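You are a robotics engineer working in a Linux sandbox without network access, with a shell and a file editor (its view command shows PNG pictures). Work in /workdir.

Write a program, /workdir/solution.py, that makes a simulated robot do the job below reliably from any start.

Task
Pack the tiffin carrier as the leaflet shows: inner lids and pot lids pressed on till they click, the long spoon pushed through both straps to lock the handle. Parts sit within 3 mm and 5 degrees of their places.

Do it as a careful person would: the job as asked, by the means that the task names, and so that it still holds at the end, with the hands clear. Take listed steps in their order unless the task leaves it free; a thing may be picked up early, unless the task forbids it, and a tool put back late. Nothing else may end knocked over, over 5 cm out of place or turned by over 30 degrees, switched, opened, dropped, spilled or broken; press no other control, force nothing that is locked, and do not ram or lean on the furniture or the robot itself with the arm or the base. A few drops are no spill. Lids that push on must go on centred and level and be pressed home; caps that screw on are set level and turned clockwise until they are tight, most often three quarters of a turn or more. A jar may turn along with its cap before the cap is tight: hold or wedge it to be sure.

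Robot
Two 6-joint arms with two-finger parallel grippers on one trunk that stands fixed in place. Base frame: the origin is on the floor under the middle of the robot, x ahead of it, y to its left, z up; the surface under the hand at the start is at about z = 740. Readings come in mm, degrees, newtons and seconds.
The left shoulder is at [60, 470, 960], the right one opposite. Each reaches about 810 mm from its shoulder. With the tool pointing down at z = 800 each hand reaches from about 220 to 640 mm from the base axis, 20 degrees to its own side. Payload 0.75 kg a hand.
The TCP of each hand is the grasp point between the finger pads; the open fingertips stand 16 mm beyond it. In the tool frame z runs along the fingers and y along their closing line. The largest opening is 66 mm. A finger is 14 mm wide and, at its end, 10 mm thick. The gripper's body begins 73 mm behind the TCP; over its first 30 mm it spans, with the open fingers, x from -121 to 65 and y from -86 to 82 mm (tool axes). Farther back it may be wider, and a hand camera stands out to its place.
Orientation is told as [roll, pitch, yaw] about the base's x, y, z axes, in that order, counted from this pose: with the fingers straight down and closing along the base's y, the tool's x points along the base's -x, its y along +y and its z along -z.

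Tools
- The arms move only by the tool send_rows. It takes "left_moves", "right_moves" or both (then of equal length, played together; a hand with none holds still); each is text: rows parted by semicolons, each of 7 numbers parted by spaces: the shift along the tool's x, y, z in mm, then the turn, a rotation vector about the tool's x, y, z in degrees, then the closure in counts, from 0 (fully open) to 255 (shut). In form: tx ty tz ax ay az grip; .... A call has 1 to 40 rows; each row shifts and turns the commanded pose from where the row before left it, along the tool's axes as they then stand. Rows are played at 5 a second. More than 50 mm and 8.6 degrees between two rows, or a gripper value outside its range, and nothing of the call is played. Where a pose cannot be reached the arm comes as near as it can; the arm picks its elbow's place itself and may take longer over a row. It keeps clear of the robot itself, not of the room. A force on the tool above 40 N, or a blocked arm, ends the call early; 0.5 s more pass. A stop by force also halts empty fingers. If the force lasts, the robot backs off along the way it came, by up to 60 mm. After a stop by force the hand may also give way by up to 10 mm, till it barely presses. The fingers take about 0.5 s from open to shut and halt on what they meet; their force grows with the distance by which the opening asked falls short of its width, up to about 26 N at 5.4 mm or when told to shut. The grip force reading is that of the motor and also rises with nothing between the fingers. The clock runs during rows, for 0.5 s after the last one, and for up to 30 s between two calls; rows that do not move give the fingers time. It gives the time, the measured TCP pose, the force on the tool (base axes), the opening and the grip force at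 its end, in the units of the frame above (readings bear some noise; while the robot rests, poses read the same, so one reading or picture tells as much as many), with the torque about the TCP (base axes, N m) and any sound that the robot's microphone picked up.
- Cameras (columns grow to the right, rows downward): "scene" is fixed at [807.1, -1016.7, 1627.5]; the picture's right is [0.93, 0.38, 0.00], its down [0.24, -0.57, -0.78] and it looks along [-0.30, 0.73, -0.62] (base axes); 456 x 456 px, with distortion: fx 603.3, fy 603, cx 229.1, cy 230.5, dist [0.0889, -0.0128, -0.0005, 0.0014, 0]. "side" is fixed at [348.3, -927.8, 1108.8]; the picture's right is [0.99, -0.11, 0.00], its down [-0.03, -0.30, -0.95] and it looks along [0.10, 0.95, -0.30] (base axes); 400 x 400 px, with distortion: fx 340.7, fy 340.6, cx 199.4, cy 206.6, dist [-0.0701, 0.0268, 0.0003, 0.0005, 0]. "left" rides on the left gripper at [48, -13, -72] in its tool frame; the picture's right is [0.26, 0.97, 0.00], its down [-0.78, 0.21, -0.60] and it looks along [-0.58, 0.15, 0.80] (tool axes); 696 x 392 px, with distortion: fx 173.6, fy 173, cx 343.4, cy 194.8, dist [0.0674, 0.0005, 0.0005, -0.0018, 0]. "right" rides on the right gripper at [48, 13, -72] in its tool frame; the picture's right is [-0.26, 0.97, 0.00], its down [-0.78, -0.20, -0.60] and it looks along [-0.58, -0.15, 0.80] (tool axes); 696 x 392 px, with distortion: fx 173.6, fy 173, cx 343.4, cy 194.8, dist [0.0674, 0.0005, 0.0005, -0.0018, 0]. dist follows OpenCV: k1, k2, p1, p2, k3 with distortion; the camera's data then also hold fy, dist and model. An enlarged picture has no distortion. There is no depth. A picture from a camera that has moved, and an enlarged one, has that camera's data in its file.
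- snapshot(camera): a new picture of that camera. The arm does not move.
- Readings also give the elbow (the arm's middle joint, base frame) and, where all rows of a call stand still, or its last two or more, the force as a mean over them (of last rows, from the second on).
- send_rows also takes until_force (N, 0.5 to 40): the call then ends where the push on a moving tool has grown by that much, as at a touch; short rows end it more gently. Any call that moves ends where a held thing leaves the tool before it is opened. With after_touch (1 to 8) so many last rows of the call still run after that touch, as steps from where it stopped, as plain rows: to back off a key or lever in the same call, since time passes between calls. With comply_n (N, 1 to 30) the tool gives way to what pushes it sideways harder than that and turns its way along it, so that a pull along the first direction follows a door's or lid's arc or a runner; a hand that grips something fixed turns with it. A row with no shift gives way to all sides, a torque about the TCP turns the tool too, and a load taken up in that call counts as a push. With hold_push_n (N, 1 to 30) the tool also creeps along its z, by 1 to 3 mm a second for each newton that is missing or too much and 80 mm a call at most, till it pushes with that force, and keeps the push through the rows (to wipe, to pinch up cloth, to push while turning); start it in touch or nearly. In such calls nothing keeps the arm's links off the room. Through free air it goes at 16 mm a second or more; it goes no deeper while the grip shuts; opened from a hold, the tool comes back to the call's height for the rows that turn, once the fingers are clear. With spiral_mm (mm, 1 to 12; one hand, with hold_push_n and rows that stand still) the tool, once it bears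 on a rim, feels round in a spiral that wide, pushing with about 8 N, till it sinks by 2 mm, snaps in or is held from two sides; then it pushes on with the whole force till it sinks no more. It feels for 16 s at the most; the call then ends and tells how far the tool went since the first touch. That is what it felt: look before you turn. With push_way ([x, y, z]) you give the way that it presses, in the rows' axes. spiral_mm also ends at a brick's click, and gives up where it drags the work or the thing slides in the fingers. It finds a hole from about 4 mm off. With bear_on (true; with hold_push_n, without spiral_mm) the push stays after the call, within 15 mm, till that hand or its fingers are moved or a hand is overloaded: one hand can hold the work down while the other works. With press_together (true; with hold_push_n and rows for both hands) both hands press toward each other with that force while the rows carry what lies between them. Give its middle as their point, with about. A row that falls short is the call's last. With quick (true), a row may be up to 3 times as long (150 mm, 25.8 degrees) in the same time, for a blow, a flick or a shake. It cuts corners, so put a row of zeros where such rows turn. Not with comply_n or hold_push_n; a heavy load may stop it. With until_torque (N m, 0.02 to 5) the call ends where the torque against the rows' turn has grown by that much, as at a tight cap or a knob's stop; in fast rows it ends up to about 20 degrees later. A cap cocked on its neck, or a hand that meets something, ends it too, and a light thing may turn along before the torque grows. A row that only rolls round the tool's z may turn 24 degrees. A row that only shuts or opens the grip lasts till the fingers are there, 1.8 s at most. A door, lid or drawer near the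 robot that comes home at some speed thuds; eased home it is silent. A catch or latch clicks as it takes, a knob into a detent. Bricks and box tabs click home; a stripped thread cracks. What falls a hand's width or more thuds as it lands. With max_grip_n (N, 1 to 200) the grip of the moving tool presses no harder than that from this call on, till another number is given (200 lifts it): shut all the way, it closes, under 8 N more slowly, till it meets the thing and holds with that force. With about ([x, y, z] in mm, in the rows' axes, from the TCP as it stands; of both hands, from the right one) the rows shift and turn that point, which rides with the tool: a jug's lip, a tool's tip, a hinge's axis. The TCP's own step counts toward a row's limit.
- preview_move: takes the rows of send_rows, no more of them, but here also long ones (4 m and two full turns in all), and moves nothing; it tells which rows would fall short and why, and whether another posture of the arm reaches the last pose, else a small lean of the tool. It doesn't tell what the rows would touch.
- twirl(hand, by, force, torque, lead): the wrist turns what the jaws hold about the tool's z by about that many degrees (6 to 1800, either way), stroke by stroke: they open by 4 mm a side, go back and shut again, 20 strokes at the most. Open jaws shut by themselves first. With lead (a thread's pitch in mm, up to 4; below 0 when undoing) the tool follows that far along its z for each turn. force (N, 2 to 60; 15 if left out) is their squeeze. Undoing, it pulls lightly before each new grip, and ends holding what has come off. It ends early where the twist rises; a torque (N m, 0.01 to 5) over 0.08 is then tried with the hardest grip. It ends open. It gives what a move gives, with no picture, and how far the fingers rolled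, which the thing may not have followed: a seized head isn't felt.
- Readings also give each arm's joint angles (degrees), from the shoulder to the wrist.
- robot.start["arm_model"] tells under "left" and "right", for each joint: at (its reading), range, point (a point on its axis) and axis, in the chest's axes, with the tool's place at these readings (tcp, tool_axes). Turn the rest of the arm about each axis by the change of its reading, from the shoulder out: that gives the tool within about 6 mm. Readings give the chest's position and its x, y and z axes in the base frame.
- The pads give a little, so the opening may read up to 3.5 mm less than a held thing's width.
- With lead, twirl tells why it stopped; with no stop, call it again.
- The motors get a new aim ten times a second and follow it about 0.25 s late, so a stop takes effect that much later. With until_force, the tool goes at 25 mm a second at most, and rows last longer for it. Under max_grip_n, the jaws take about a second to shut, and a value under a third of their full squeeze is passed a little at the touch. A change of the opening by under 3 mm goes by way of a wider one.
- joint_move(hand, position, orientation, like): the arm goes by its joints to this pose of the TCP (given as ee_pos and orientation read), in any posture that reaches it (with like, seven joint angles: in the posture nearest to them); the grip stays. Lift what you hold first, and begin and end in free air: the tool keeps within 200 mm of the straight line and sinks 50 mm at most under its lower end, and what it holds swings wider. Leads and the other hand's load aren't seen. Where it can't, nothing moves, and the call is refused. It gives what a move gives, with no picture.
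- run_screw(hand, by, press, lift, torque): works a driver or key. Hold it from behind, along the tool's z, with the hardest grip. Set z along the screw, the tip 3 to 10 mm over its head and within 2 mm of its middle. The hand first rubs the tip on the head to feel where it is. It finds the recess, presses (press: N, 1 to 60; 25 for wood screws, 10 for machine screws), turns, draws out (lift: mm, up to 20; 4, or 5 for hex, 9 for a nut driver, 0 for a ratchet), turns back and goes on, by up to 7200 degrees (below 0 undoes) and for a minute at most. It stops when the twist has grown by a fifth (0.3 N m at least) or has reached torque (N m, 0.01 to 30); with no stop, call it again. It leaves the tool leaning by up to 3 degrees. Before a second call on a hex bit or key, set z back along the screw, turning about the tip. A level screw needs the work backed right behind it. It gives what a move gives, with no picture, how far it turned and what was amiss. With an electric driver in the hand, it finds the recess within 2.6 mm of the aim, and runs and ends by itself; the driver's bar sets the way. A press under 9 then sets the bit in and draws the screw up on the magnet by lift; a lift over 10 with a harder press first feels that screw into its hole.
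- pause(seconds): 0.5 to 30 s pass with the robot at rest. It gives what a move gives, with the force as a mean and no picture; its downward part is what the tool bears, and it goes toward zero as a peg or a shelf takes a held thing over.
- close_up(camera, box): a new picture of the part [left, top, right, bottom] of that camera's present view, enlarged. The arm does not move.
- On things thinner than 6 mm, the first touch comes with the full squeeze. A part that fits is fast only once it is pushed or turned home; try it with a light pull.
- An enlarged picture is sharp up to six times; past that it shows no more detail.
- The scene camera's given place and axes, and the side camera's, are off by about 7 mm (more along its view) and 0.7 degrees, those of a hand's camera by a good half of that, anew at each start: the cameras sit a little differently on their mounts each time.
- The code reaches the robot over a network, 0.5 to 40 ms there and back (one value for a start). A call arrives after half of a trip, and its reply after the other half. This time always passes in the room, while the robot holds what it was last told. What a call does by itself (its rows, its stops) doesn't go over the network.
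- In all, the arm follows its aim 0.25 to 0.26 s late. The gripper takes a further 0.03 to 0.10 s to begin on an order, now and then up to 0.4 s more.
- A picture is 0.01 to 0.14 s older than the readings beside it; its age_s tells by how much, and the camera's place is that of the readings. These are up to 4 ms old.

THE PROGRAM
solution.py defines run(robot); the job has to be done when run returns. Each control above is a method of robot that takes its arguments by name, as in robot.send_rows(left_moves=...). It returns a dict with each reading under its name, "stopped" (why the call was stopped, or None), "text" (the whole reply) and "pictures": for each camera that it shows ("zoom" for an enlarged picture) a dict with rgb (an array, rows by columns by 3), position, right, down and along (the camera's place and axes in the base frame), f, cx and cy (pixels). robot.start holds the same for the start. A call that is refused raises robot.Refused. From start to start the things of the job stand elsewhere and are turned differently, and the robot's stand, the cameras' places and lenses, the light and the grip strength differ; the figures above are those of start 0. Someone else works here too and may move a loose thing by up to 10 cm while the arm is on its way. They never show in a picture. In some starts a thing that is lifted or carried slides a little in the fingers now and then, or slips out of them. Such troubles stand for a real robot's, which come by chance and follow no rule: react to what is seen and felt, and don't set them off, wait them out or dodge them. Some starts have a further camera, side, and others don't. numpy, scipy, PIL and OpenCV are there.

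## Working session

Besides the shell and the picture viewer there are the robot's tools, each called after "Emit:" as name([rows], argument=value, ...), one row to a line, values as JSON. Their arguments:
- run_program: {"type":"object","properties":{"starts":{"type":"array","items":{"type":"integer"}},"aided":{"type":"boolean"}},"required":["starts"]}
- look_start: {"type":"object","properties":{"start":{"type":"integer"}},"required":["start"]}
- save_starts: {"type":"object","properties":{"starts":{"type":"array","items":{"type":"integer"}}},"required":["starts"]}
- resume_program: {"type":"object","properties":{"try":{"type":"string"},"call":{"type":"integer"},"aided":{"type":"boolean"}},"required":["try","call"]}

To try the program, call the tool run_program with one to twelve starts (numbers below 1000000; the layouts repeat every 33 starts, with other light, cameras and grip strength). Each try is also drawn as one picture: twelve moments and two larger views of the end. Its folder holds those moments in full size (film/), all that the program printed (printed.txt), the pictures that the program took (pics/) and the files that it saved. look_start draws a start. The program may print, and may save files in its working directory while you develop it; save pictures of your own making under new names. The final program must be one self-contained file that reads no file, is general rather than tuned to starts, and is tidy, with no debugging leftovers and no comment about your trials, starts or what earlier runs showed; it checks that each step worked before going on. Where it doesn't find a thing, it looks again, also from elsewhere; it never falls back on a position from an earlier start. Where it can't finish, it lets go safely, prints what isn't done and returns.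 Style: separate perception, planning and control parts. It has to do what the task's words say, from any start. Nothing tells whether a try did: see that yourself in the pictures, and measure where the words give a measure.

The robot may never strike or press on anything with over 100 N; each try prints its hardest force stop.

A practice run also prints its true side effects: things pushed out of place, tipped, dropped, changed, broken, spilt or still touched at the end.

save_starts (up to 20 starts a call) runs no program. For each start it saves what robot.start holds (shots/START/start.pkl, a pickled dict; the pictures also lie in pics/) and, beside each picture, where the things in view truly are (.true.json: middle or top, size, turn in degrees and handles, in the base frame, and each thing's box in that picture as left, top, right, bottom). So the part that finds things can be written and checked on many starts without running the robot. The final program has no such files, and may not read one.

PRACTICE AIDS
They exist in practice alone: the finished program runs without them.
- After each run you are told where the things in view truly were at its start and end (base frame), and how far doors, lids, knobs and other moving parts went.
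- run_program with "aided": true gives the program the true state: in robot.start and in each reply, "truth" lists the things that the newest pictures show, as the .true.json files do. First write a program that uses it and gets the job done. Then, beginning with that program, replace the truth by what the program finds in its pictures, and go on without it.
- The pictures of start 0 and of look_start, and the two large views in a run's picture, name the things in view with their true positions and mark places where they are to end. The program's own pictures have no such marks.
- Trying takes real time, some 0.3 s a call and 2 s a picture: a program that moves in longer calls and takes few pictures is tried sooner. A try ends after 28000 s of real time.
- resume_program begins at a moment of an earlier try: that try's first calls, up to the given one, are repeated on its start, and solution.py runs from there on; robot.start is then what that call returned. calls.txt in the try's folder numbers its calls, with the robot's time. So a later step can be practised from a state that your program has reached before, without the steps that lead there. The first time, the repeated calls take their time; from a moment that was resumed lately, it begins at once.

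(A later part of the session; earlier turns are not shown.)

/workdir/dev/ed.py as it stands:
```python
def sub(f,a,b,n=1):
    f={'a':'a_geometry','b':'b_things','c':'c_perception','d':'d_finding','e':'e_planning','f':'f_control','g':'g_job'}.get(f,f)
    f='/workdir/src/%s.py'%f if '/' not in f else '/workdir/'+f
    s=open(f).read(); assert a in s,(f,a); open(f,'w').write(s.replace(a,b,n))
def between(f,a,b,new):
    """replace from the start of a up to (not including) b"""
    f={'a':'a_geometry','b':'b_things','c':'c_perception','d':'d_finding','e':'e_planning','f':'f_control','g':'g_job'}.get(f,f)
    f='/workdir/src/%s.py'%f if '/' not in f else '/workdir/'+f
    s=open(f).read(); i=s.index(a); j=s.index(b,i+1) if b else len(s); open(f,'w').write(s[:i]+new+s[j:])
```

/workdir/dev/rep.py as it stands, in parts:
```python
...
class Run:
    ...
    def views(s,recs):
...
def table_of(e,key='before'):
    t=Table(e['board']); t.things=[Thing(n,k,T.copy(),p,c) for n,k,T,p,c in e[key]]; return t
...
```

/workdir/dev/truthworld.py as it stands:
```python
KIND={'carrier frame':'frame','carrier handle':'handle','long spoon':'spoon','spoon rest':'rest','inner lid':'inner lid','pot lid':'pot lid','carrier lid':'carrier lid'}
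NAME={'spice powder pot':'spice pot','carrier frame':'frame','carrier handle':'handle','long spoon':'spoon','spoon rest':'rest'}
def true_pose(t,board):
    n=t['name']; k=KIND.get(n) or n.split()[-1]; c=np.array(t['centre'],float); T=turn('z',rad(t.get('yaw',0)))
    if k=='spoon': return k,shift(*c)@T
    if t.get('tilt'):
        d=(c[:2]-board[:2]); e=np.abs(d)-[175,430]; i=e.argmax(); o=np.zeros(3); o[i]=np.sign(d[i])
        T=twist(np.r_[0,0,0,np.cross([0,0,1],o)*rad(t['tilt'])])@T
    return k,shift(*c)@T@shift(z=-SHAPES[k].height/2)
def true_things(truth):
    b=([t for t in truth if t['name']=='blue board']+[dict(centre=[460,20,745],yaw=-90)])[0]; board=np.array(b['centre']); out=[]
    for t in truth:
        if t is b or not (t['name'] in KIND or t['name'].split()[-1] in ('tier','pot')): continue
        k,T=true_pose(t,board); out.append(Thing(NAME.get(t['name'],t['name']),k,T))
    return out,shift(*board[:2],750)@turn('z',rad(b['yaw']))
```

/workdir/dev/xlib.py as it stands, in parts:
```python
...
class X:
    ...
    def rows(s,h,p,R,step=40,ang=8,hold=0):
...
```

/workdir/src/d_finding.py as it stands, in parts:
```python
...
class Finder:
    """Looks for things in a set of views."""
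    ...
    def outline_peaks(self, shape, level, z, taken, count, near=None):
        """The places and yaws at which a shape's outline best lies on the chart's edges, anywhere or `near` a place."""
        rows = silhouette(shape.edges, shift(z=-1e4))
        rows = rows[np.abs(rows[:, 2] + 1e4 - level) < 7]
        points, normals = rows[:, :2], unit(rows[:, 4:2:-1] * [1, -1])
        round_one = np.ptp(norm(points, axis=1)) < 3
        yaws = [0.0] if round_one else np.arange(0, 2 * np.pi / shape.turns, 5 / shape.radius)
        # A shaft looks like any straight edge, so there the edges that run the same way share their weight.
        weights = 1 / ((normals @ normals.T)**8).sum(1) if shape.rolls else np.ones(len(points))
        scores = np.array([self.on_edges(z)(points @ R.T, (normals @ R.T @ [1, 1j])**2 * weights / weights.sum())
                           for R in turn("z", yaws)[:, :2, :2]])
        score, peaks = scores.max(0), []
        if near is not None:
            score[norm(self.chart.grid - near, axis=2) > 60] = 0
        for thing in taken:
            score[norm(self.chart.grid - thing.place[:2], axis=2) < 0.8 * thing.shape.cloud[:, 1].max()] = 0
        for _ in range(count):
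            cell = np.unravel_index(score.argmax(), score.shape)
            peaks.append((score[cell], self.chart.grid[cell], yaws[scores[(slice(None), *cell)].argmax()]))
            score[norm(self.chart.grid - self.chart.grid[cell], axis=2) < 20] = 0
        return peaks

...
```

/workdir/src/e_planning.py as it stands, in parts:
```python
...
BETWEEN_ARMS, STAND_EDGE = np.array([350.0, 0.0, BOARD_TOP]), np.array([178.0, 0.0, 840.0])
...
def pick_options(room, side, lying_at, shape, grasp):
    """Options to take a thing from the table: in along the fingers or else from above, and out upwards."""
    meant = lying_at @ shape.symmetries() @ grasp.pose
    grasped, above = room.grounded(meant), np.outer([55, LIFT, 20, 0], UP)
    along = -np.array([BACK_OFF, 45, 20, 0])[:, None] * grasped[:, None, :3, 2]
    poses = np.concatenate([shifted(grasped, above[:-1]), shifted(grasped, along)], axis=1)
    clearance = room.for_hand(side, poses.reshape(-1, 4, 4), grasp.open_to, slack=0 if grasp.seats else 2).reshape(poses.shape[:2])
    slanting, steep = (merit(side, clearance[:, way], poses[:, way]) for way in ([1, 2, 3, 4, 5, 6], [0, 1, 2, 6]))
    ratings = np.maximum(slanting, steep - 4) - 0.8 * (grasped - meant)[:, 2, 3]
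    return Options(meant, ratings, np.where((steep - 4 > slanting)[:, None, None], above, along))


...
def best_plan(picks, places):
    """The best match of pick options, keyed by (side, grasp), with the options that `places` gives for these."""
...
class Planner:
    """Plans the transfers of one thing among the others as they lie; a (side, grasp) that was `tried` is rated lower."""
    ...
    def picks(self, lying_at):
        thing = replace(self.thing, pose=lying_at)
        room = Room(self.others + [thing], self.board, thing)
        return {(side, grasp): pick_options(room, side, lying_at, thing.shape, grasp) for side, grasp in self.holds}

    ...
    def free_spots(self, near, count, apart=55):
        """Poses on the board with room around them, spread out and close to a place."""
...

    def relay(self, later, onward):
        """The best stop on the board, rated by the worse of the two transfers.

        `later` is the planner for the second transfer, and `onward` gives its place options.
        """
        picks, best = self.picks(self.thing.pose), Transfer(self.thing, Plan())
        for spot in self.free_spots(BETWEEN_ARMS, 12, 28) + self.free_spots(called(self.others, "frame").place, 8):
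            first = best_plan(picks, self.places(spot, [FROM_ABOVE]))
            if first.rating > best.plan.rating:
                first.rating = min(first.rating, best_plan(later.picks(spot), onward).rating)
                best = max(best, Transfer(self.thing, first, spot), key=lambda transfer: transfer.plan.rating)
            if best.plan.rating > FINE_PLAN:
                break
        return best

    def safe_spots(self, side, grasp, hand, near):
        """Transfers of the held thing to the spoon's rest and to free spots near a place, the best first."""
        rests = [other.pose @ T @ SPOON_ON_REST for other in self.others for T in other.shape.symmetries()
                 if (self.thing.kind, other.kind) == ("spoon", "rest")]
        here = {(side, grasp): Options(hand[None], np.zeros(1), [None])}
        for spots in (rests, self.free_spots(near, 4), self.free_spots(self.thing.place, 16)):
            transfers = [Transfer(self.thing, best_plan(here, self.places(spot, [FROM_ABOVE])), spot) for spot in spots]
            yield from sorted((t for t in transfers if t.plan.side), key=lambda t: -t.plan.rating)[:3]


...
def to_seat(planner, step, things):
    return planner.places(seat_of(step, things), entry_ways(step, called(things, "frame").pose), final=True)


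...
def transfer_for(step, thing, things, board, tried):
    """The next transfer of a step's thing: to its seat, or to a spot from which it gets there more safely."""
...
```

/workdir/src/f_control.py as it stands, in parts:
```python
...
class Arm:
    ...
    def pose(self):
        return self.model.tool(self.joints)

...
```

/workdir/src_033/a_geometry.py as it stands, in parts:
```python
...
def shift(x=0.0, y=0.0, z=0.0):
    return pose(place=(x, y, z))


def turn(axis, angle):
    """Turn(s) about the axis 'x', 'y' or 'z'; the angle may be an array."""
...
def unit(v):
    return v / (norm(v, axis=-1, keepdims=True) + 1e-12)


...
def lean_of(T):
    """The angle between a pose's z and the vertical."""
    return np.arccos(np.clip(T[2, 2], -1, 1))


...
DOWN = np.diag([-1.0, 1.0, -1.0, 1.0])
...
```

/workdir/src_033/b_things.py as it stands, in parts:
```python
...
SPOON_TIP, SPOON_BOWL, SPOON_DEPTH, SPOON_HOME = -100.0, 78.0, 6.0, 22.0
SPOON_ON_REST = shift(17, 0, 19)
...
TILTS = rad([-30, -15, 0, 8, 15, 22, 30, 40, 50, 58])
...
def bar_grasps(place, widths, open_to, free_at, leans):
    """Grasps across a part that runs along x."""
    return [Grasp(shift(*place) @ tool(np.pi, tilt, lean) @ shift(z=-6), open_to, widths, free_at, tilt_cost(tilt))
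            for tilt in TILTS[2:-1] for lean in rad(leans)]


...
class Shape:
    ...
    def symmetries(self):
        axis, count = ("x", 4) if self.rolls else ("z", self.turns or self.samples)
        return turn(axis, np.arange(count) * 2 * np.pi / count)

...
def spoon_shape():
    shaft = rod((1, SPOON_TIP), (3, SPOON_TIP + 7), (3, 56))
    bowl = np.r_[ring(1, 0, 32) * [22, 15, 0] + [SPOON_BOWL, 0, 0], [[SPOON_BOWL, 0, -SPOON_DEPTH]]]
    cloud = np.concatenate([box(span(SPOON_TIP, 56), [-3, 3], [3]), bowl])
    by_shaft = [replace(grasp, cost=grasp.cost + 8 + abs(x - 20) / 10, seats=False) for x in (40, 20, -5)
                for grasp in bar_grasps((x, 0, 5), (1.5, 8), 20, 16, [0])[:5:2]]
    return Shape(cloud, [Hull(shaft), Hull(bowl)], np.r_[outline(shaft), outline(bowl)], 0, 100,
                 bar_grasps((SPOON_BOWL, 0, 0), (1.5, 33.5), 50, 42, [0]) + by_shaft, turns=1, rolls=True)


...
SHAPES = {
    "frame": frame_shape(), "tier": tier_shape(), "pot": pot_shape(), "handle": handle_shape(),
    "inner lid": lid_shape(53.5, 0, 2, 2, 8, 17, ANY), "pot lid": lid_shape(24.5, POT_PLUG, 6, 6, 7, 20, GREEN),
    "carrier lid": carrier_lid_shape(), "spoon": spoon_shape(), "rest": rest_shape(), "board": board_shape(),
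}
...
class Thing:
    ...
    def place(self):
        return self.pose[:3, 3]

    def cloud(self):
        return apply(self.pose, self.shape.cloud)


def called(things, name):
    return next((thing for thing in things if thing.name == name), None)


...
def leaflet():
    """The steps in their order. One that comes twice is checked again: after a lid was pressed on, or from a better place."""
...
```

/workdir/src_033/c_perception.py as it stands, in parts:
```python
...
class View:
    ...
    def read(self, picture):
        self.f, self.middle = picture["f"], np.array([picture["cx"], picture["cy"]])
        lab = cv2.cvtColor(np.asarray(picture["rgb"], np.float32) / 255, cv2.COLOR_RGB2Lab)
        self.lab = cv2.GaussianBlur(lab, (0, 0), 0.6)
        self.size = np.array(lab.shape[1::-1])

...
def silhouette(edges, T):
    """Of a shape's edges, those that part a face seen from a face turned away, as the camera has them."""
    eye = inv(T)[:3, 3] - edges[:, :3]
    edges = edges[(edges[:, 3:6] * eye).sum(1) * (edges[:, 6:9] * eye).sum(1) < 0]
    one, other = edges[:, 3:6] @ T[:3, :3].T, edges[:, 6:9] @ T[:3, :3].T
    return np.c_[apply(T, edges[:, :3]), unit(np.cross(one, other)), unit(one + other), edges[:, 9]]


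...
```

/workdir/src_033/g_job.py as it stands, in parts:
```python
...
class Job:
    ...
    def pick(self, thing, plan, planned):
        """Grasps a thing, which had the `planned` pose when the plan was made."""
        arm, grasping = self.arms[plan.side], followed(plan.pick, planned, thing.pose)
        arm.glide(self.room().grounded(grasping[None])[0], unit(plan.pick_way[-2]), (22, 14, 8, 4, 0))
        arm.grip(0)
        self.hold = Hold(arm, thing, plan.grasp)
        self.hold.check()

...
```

```bash
cd /workdir; cat > /tmp/t11.py <<'E'
exec(open('/workdir/dev/rep.py').read())
def peaks(F,z,taken,mode,count=40):
    shape=SHAPES['spoon']; rows = silhouette(shape.edges, shift(z=-1e4)); rows = rows[np.abs(rows[:, 2] + 1e4) < 7]
    points, normals = rows[:, :2], unit(rows[:, 4:2:-1] * [1, -1]); yaws=np.arange(0,2*np.pi,.05)
    def sc(w): return np.array([F.on_edges(z)(points @ R.T, (normals @ R.T @ [1, 1j])**2 * w / w.sum()) for R in turn("z", yaws)[:, :2, :2]])
    bowl=(points[:,0]>57)*1.; a,b=sc(1-bowl),sc(bowl); out={}
    for name,scores in dict(old=a*(1-bowl.mean())+b*bowl.mean(),half=(a+b)/2,least=np.minimum(a,b),geo=np.sqrt(np.clip(a,0,9)*np.clip(b,0,9))).items():
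        score=scores.max(0); ps=[]
        for thing in taken: score[norm(F.chart.grid - thing.place[:2], axis=2) < 0.8 * thing.shape.cloud[:, 1].max()] = 0
        for _ in range(count):
            cell = np.unravel_index(score.argmax(), score.shape); ps.append((score[cell], F.chart.grid[cell], yaws[scores[(slice(None), *cell)].argmax()]))
            score[norm(F.chart.grid - F.chart.grid[cell], axis=2) < 20] = 0
        out[name]=ps
    return out
for arg in sys.argv[1:]:
    name,k,*true=arg.split(','); k=int(k); r=Run(name); n,e=r.stock[k]
    t=table_of(e if k else r.round[0][1]); views=r.views(e['views']); known=[x for x in t.things if x.kind not in('spoon','rest')]; F=Finder(views,t.board)
    true=np.array(true,float) if true else called(t.things,'spoon').place[:2]
    print(name,k,true,end=' ')
    for m,ps in peaks(F,754 if k else 769,known,0).items():
        i=[j for j,p in enumerate(ps) if norm(p[1]-true)<14]
        print(m,*(('#%d %.2f/%.2f'%(i[0],ps[i[0]][0],ps[i[0]==0][0]),ps[i[0]][1]-true,round(deg(ps[i[0]][2]))) if i else ['-']),end=' | ')
    print(flush=True)
E
export OMP_NUM_THREADS=1; (python3 /tmp/t11.py 033_start133,0 033_start133,1,521,51 033_start97,2,451,-190 033_start125,0 033_start5,0 033_start9,0 033_start103,0 031_start76,0 > /tmp/o1 2>&1 &  python3 /tmp/t11.py 033_start110,0 033_start130,0 033_start68,0 033_start97,0 031_start88,0 031_start66,0 031_start70,0 030_start58,0 030_start59,0 030_start62,0 > /tmp/o2 2>&1; wait); cat /tmp/o1 /tmp/o2
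```

```text
033_start133 0 [364.2 134.3] old #0 0.58/0.47 [-0.2 -2.3] 272 | half #0 0.60/0.39 [-0.2 -2.3] 272 | least #0 0.57/0.38 [-0.2 -0.3] 272 | geo #0 0.60/0.39 [-0.2 -2.3] 272 | 
033_start133 1 [521.  51.] old - | half #0 0.40/0.36 [ 1. -1.] 238 | least #10 0.27/0.34 [-1. -1.] 238 | geo #0 0.38/0.36 [ 1. -1.] 238 | 
033_start97 2 [ 451. -190.] old #0 0.58/0.46 [1. 0.] 278 | half #0 0.64/0.36 [-1.  0.] 278 | least #0 0.56/0.32 [1. 0.] 278 | geo #0 0.63/0.34 [-1.  0.] 278 | 
033_start125 0 [314.5  30.5] old #0 0.63/0.45 [-0.5 -0.5] 269 | half #0 0.63/0.46 [-0.5 -0.5] 269 | least #0 0.62/0.35 [-0.5 -0.5] 269 | geo #0 0.63/0.43 [-0.5 -0.5] 269 | 
033_start5 0 [362.4  73.3] old #0 0.63/0.49 [-0.4  0.7] 269 | half #0 0.61/0.40 [-0.4 -1.3] 269 | least #0 0.59/0.39 [-0.4 -1.3] 269 | geo #0 0.61/0.40 [-0.4 -1.3] 269 | 
033_start9 0 [365.2  77.6] old #0 0.59/0.45 [-1.2  0.4] 269 | half #0 0.62/0.45 [0.8 0.4] 269 | least #0 0.56/0.37 [-1.2  0.4] 269 | geo #0 0.62/0.42 [0.8 0.4] 269 | 
033_start103 0 [371.2 128.4] old #0 0.59/0.45 [-1.2 -0.4] 269 | half #0 0.64/0.44 [ 0.8 -0.4] 269 | least #0 0.56/0.41 [ 0.8 -2.4] 269 | geo #0 0.63/0.41 [ 0.8 -0.4] 269 | 
031_start76 0 [360.9 -22.3] old #0 0.65/0.48 [-0.9  0.3] 269 | half #0 0.67/0.49 [1.1 0.3] 269 | least #0 0.63/0.39 [-0.9  0.3] 269 | geo #0 0.66/0.46 [1.1 0.3] 269 | 
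033_start110 0 [311.5  77.9] old #0 0.60/0.48 [-1.5  0.1] 269 | half #0 0.63/0.42 [0.5 0.1] 269 | least #0 0.58/0.34 [-1.5 -1.9] 269 | geo #0 0.63/0.38 [0.5 0.1] 269 | 
033_start130 0 [314.5 -19.2] old #0 0.59/0.47 [-0.5 -0.8] 269 | half #0 0.59/0.41 [-0.5 -0.8] 272 | least #0 0.53/0.34 [-0.5 -0.8] 272 | geo #0 0.59/0.38 [-0.5 -0.8] 272 | 
033_start68 0 [356.8 -20.4] old #0 0.65/0.50 [-0.8  0.4] 269 | half #0 0.65/0.42 [-0.8  0.4] 269 | least #0 0.64/0.41 [-0.8  0.4] 269 | geo #0 0.65/0.41 [-0.8  0.4] 269 | 
033_start97 0 [314.3 -21.7] old #0 0.61/0.48 [-0.3 -0.3] 269 | half #0 0.62/0.42 [-0.3 -0.3] 269 | least #0 0.61/0.33 [-0.3 -0.3] 269 | geo #0 0.62/0.38 [-0.3 -0.3] 269 | 
031_start88 0 [310.   76.8] old #0 0.59/0.47 [0.  1.2] 269 | half #0 0.58/0.39 [0.  1.2] 269 | least #0 0.56/0.33 [0.  1.2] 269 | geo #0 0.58/0.38 [0.  1.2] 269 | 
031_start66 0 [314.5  24.9] old #0 0.65/0.49 [-0.5  1.1] 269 | half #0 0.65/0.41 [-0.5  1.1] 269 | least #0 0.65/0.31 [-0.5  1.1] 269 | geo #0 0.65/0.38 [-0.5  1.1] 269 | 
031_start70 0 [370.7 129. ] old #0 0.61/0.47 [-0.7 -1. ] 269 | half #0 0.61/0.45 [ 1.3 -1. ] 269 | least #0 0.55/0.40 [-0.7 -1. ] 269 | geo #0 0.60/0.43 [ 1.3 -1. ] 269 | 
030_start58 0 [321.4  27.7] old #0 0.61/0.48 [0.6 0.3] 269 | half #0 0.64/0.44 [0.6 0.3] 269 | least #0 0.59/0.33 [0.6 0.3] 269 | geo #0 0.63/0.41 [0.6 0.3] 269 | 
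030_start59 0 [313.9  29.9] old #0 0.61/0.45 [0.1 0.1] 269 | half #0 0.63/0.46 [0.1 0.1] 269 | least #0 0.59/0.37 [0.1 0.1] 269 | geo #0 0.63/0.44 [0.1 0.1] 269 | 
030_start62 0 [315.7  24.9] old #0 0.63/0.48 [0.3 1.1] 269 | half #0 0.66/0.43 [0.3 1.1] 269 | least #0 0.60/0.34 [0.3 1.1] 269 | geo #0 0.66/0.40 [0.3 1.1] 269 | 
```

```bash
cd /workdir; cat > /tmp/ed1.py <<'E'
exec(open('/workdir/dev/ed.py').read())
between('d','        # A shaft looks like any straight edge','        scores = np.array([self.on_edges','''        # The spoon's shaft looks like any straight edge, so its bowl counts for more.
        weights = np.where((points[:, 0] > SPOON_BOWL - 21) & (shape is SHAPES["spoon"]), 2.7, 1)
''')
sub('b','bar_grasps((SPOON_BOWL, 0, 0), (1.5, 33.5), 50, 42, [0]) + by_shaft','by_bowl + by_shaft')
sub('b','''    by_shaft = [''','''    by_bowl = bar_grasps((SPOON_BOWL, 0, 0), (1.5, 33.5), 50, 42, [0, -6, 6])
    by_shaft = [''')
E
python3 /tmp/ed1.py; cat > /tmp/t10.py <<'E'
exec(open('/workdir/dev/rep.py').read())
for s in ('033_start97','033_start141','033_start68','033_start133','033_start120','033_start110','030_start61'):
    r=Run(s); e=[e for n,e in r.round if e['step']=='handle'][-1]; t=table_of(e,'after'); step=leaflet()[-1]; th=called(t.things,'spoon')
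    P=Planner(t.things,t.board,th); on=to_seat(P,step,t.things); picks=P.picks(th.pose)
    print(s,th.pose[2,:3].round(2))
    gs=[g for g in th.shape.grasps if g.seats]
    for j in range(3): print('   ',[(round(deg(TILTS[2+i])),round(picks['right',g].ratings.max()),round(on('right',g).ratings.max()),round(best_plan({('right',g):picks['right',g]},on).rating)) for i,g in enumerate(gs[j::3])])
E
OMP_NUM_THREADS=1 python3 /tmp/t10.py
```

```text
033_start97 [ 0.  -0.2  1. ]
    [(0, -99, 16, -99), (8, -99, 16, -99), (15, -99, 16, -99), (22, -99, 16, -99), (30, -99, 16, -99), (40, 6, 16, 17), (50, 14, 15, 21)]
    [(0, -99, 16, -99), (8, -99, 16, -99), (15, -18, 16, -9), (22, -10, 16, 0), (30, 6, 16, 19), (40, 13, 15, 25), (50, 14, 15, 21)]
    [(0, -99, 15, -99), (8, -99, 16, -99), (15, -99, 16, -99), (22, -99, 16, -99), (30, -99, 16, -99), (40, -13, 16, -6), (50, 13, 15, 20)]
033_start141 [ 0.  -0.2  1. ]
    [(0, -99, -99, -99), (8, -99, -99, -99), (15, -99, -99, -99), (22, -99, -99, -99), (30, -99, 14, -99), (40, 9, 16, 21), (50, 15, 16, 22)]
    [(0, -99, -99, -99), (8, -19, -99, -99), (15, 1, -99, -99), (22, 7, 14, 19), (30, 10, 15, 24), (40, 14, 16, 27), (50, 15, 15, 22)]
    [(0, -99, -99, -99), (8, -99, -99, -99), (15, -99, -99, -99), (22, -99, -99, -99), (30, -99, 13, -99), (40, -11, 15, -4), (50, 15, 16, 22)]
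033_start68 [ 0.  -0.1  1. ]
    [(0, -99, 15, -99), (8, -99, 16, -99), (15, -17, 16, -8), (22, -8, 16, 2), (30, 8, 16, 21), (40, 14, 16, 26), (50, 14, 15, 21)]
    [(0, -99, 15, -99), (8, -17, 16, -8), (15, 8, 16, 22), (22, 14, 16, 29), (30, 14, 16, 28), (40, 14, 16, 26), (50, 14, 15, 21)]
    [(0, -99, 13, -99), (8, -99, 15, -99), (15, -99, 16, -99), (22, -99, 16, -99), (30, -99, 16, -99), (40, 7, 16, 18), (50, 14, 15, 21)]
033_start133 [ 0.  -0.2  1. ]
    [(0, -99, -99, -99), (8, -99, -99, -99), (15, -99, -99, -99), (22, -99, -99, -99), (30, -16, -99, -99), (40, 10, 14, 21), (50, 15, 15, 22)]
    [(0, -99, -99, -99), (8, -99, -99, -99), (15, -2, -99, -99), (22, 11, -99, -99), (30, 13, 13, 25), (40, 15, 15, 27), (50, 15, 16, 22)]
    [(0, -99, -99, -99), (8, -99, -99, -99), (15, -99, -99, -99), (22, -99, -99, -99), (30, -99, -99, -99), (40, -13, 13, -7), (50, 14, 15, 21)]
033_start120 [ 0.  -0.2  1. ]
    [(0, -99, 16, -99), (8, -99, 16, -99), (15, -99, 16, -99), (22, -99, 16, -99), (30, -99, 16, -99), (40, 6, 16, 16), (50, 14, 15, 21)]
    [(0, -99, 16, -99), (8, -99, 16, -99), (15, -19, 16, -10), (22, -12, 16, -2), (30, 3, 16, 16), (40, 11, 16, 23), (50, 14, 15, 21)]
    [(0, -99, 16, -99), (8, -99, 16, -99), (15, -99, 16, -99), (22, -99, 16, -99), (30, -99, 16, -99), (40, -99, 16, -99), (50, 13, 15, 20)]
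033_start110 [ 0.  -0.2  1. ]
    [(0, -99, -99, -99), (8, -99, 13, -99), (15, -99, 15, -99), (22, -99, 16, -99), (30, -99, 16, -99), (40, 8, 16, 20), (50, 15, 16, 22)]
    [(0, -99, -99, -99), (8, -99, 14, -99), (15, -8, 16, 3), (22, 2, 16, 15), (30, 9, 16, 23), (40, 13, 16, 26), (50, 14, 15, 21)]
    [(0, -99, -99, -99), (8, -99, -99, -99), (15, -99, 14, -99), (22, -99, 15, -99), (30, -99, 16, -99), (40, -14, 16, -6), (50, 14, 16, 21)]
030_start61 [ 0.  -0.1  1. ]
    [(0, -99, -99, -99), (8, -99, -99, -99), (15, -19, -99, -99), (22, -12, -99, -99), (30, 7, 14, 19), (40, 13, 16, 25), (50, 15, 16, 22)]
    [(0, -99, -99, -99), (8, -17, -99, -99), (15, 8, -99, -99), (22, 13, 14, 27), (30, 16, 15, 30), (40, 15, 16, 28), (50, 14, 16, 21)]
    [(0, -99, -99, -99), (8, -99, -99, -99), (15, -99, -99, -99), (22, -99, -99, -99), (30, -99, 13, -99), (40, 8, 15, 20), (50, 15, 16, 22)]
```

```bash
cd /workdir; cat > /tmp/ed1.py <<'E'
exec(open('/workdir/dev/ed.py').read())
sub('b','''    by_bowl = bar_grasps((SPOON_BOWL, 0, 0), (1.5, 33.5), 50, 42, [0, -6, 6])
''','''    by_bowl = [replace(grasp, cost=1.5 * grasp.cost + abs(lean) / 4) for lean in (0, -6, 6)
               for grasp in bar_grasps((SPOON_BOWL, 0, 0), (1.5, 33.5), 50, 42, [lean])]
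''')
sub('e','''    ratings = np.maximum(slanting, steep - 4) - 0.8 * (grasped - meant)[:, 2, 3]
''','''    raised = (grasped - meant)[:, 2, 3]
    ratings = np.maximum(slanting, steep - 4) - 0.8 * raised - 6 * np.maximum(raised - 7, 0)
''')
sub('e','''    def relay(self, later, onward):
        """The best stop on the board,''','''    def rests(self):
        """The spoon's poses on its rest; no other thing has any."""
        return [other.pose @ T @ SPOON_ON_REST for other in self.others for T in other.shape.symmetries()
                if (self.thing.kind, other.kind) == ("spoon", "rest")]

    def relay(self, later, onward):
        """The best stop on the board,''')
sub('e','''        for spot in self.free_spots(BETWEEN_ARMS, 12, 28) + self.free_spots(called(self.others, "frame").place, 8):''',
'''        for spot in self.rests() + self.free_spots(BETWEEN_ARMS, 12, 28) + self.free_spots(called(self.others, "frame").place, 8):''')
between('e','        rests = [other.pose @ T @ SPOON_ON_REST for other','        here = {(side, grasp)','')
sub('e','for spots in (rests, self.free_spots(near, 4)','for spots in (self.rests(), self.free_spots(near, 4)')
E
python3 /tmp/ed1.py; cat > /tmp/t8.py <<'E'
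exec(open('/workdir/dev/rep.py').read())
for name,k in [a.split(',') for a in sys.argv[1:]]:
    r=Run(name); t=table_of(r.stock[int(k)][1]) if k!='h' else table_of([e for n,e in r.round if e['step']=='handle'][-1],'after'); step=leaflet()[-1]; th=called(t.things,'spoon'); print(name,len(r.stock),th.pose[:3].round(2).tolist())
    for _ in range(2):
        t0=time.time(); tr=transfer_for(step,th,t.things,t.board,[]); p=tr.plan
        print('  ',p.side,round(p.rating,1),tr.spot is not None and tr.spot[:3,3],p.side and (round(p.grasp.cost),p.grasp.pose[:3,3],round(deg(lean_of(p.pick@DOWN))),p.pick_way[0]),'%.0fs'%(time.time()-t0),flush=True)
        if tr.spot is None: break
        th.pose=p.place@inv(p.grasp.pose)
E
export OMP_NUM_THREADS=1; grep -c . runs/033_start125/log.txt; grep -n "MISHAP\|pick spoon\|SET BACK" runs/033_start125/log.txt | cut -c1-160; (python3 /tmp/t8.py 033_start125,-1 031_start76,-1 033_start97,-1 > /tmp/o1 2>&1 & python3 /tmp/t8.py 033_start97,h 033_start141,h 033_start120,h 033_start133,h 033_start5,h 033_start9,h 033_start103,h 033_start130,h 031_start88,h 031_start66,h > /tmp/o2 2>&1; wait); cat /tmp/o1 /tmp/o2
```

```text
331
46:[182 276]    MISHAP stopped in row 11 (left hand): the held thing left the tool; the commanded pose is now the measured one  q (-27.5 23.3 96.6 -9.2 44.4 4.0
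91:[369 540]    MISHAP stopped in row 12 (right hand): the held thing left the tool; the commanded pose is now the measured one  q (39.3 17.9 116.0 -25.6 34.3 5
261:[1002 1341] == pick spoon right rating 22 tilt 40 heading 83>90 
267:[1020 1366]    MISHAP dropped on purpose 
270:[1058 1430] == pick spoon right rating 24 tilt 37 heading 71>90 
293:[1137 1510]    MISHAP stopped in row 3 (right hand): the held thing left the tool; the commanded pose is now the measured one  q (18.8 11.0 98.1 45.7 68.3 -
296:[1176 1574] == pick spoon right rating 17 tilt 9 heading 101>90 
299:[1187 1606]    MISHAP the spoon is not in the fingers 
302:[1226 1672] == pick spoon right rating 16 tilt 2 heading 101>90 
305:[1237 1705]    MISHAP the spoon is not in the fingers 
308:[1276 1771] == pick spoon right rating 17 tilt 16 heading 106>90 
312:[1288 1804]    MISHAP stopped in row 3 (right hand): the held thing left the tool; the commanded pose is now the measured one  q (26.2 37.8 92.0 22.0 47.6 -
315:[1327 1870] == pick spoon right rating 14 tilt 11 heading 109>90 
318:[1338 1904]    MISHAP the spoon is not in the fingers 
321:[1377 1971] == pick spoon right rating 16 tilt 23 heading 106>90 
324:[1388 2002]    MISHAP the spoon is not in the fingers 
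327:[1427 2068] == pick spoon right rating 15 tilt 3 heading 108>90 
330:[1438 2101]    MISHAP the spoon is not in the fingers 
033_start125 10 [[0.26, 0.96, -0.06, 437.19], [-0.97, 0.26, -0.03, -135.72], [-0.02, 0.07, 1.0, 751.69]]
   right 9.6 [ 398.5 -168.7  756. ] (10, array([40.,  0., 11.]), 4, array([-4.8, -2.7, 79.8])) 2s
   right 21.3 False (0, array([78.,  0.,  6.]), 0, array([-0., -0., 80.])) 0s
031_start76 8 [[-0.27, 0.95, -0.17, 343.15], [-0.94, -0.29, -0.17, 20.12], [-0.21, 0.11, 0.97, 762.67]]
   right 8.6 [ 443.3 -232.5  756. ] (10, array([-5.,  0., 11.]), 14, array([-13.3, -13.5,  77.7])) 3s
   right 22.1 False (0, array([78.,  0.,  6.]), 0, array([-0., -0., 80.])) 0s
033_start97 3 [[0.12, 0.99, -0.02, 449.96], [-0.99, 0.12, 0.01, -203.53], [0.01, 0.01, 1.0, 988.24]]
   right 31.3 False (0, array([78.8, -0. ,  5.9]), 7, array([  0.1, -10.2,  79.3])) 0s
033_start97 3 [[0.0, 0.98, 0.22, 314.32], [-1.0, 0.0, 0.0, -21.72], [0.0, -0.22, 0.98, 770.63]]
   right 22.0 False (5, array([81.9, -0.5,  4.6]), 40, array([  7.4, -51.2,  61. ])) 0s
033_start141 5 [[-0.0, 0.98, 0.19, 366.54], [-1.0, -0.0, 0.01, 77.83], [0.01, -0.19, 0.98, 770.06]]
   right 24.1 False (5, array([81.9, -0.5,  4.6]), 40, array([  5.4, -50.8,  61.5])) 0s
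033_start120 16 [[-0.0, 0.98, 0.18, 312.9], [-1.0, -0.0, 0.01, -25.61], [0.01, -0.18, 0.98, 770.58]]
   right 20.3 False (5, array([81.9, -0.5,  4.6]), 40, array([  4.8, -50.8,  61.6])) 0s
033_start133 10 [[0.01, 0.99, 0.17, 364.23], [-1.0, 0.01, 0.01, 134.28], [0.01, -0.17, 0.99, 770.85]]
   right 24.7 False (5, array([81.9, -0.5,  4.6]), 39, array([  4.5, -50.6,  61.8])) 0s
033_start5 4 [[-0.01, 1.0, 0.08, 362.31], [-1.0, -0.01, 0.01, 73.44], [0.01, -0.08, 1.0, 771.79]]
   right 28.2 False (3, array([81. , -0.5,  5.2]), 30, array([ -2.4, -39.5,  69.5])) 0s
033_start9 2 [[-0.0, 1.0, 0.07, 365.2], [-1.0, -0.0, 0.01, 77.54], [0.01, -0.07, 1.0, 769.8]]
   right 28.0 False (3, array([81. , -0.5,  5.2]), 30, array([ -2.6, -39.3,  69.6])) 0s
033_start103 2 [[-0.0, 0.99, 0.13, 371.47], [-1.0, -0.0, 0.01, 127.88], [0.01, -0.13, 0.99, 768.58]]
   right 25.5 False (3, array([81. , -0.5,  5.2]), 29, array([  1.9, -39. ,  69.8])) 0s
033_start130 3 [[0.01, 0.99, 0.15, 314.96], [-1.0, 0.01, 0.01, -20.58], [0.01, -0.15, 0.99, 769.79]]
   right 26.2 False (2, array([80.2, -0.6,  5.5]), 21, array([  3.8, -29.1,  74.4])) 0s
Traceback (most recent call last):
  File "/tmp/t8.py", line 3, in <module>
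    r=Run(name); t=table_of(r.stock[int(k)][1]) if k!='h' else table_of([e for n,e in r.round if e['step']=='handle'][-1],'after'); step=leaflet()[-1]; th=called(t.things,'spoon'); print(name,len(r.stock),th.pose[:3].round(2).tolist())
                                                                        ~~~~~~~~~~~~~~~~~~~~~~~~~~~~~~~~~~~~~~~~~~~~~^^^^
IndexError: list index out of range
```

```bash
cd /workdir; ls runs | awk -F'_start' '$1>="026"{print $2%33}' | sort -n | uniq -c | awk '{printf "%s:%s ",$2,$1}'; echo; cat dev/build.sh; dev/build.sh dev; python3 -m pyflakes solution.py 2>/dev/null | head; df -h /workdir | tail -1
```

```text
0:1 1:4 2:4 3:1 4:2 5:3 6:1 7:2 8:1 9:4 10:1 11:3 12:2 13:1 14:3 15:2 16:1 17:1 18:1 19:3 20:1 21:2 22:2 23:3 24:1 25:1 26:2 27:2 28:3 29:1 30:3 31:5 32:1 
#!/bin/bash
cd /workdir; cat src/[a-g]_*.py > solution.py
if [ "$1" = dev ]; then head -2 dev/truthworld.py >> solution.py; cat dev/logger.py $2 >> solution.py; fi
python3 -c "exec(open('solution.py').read())"
/dev/vda        252G  6.2G   75G   8% /
```

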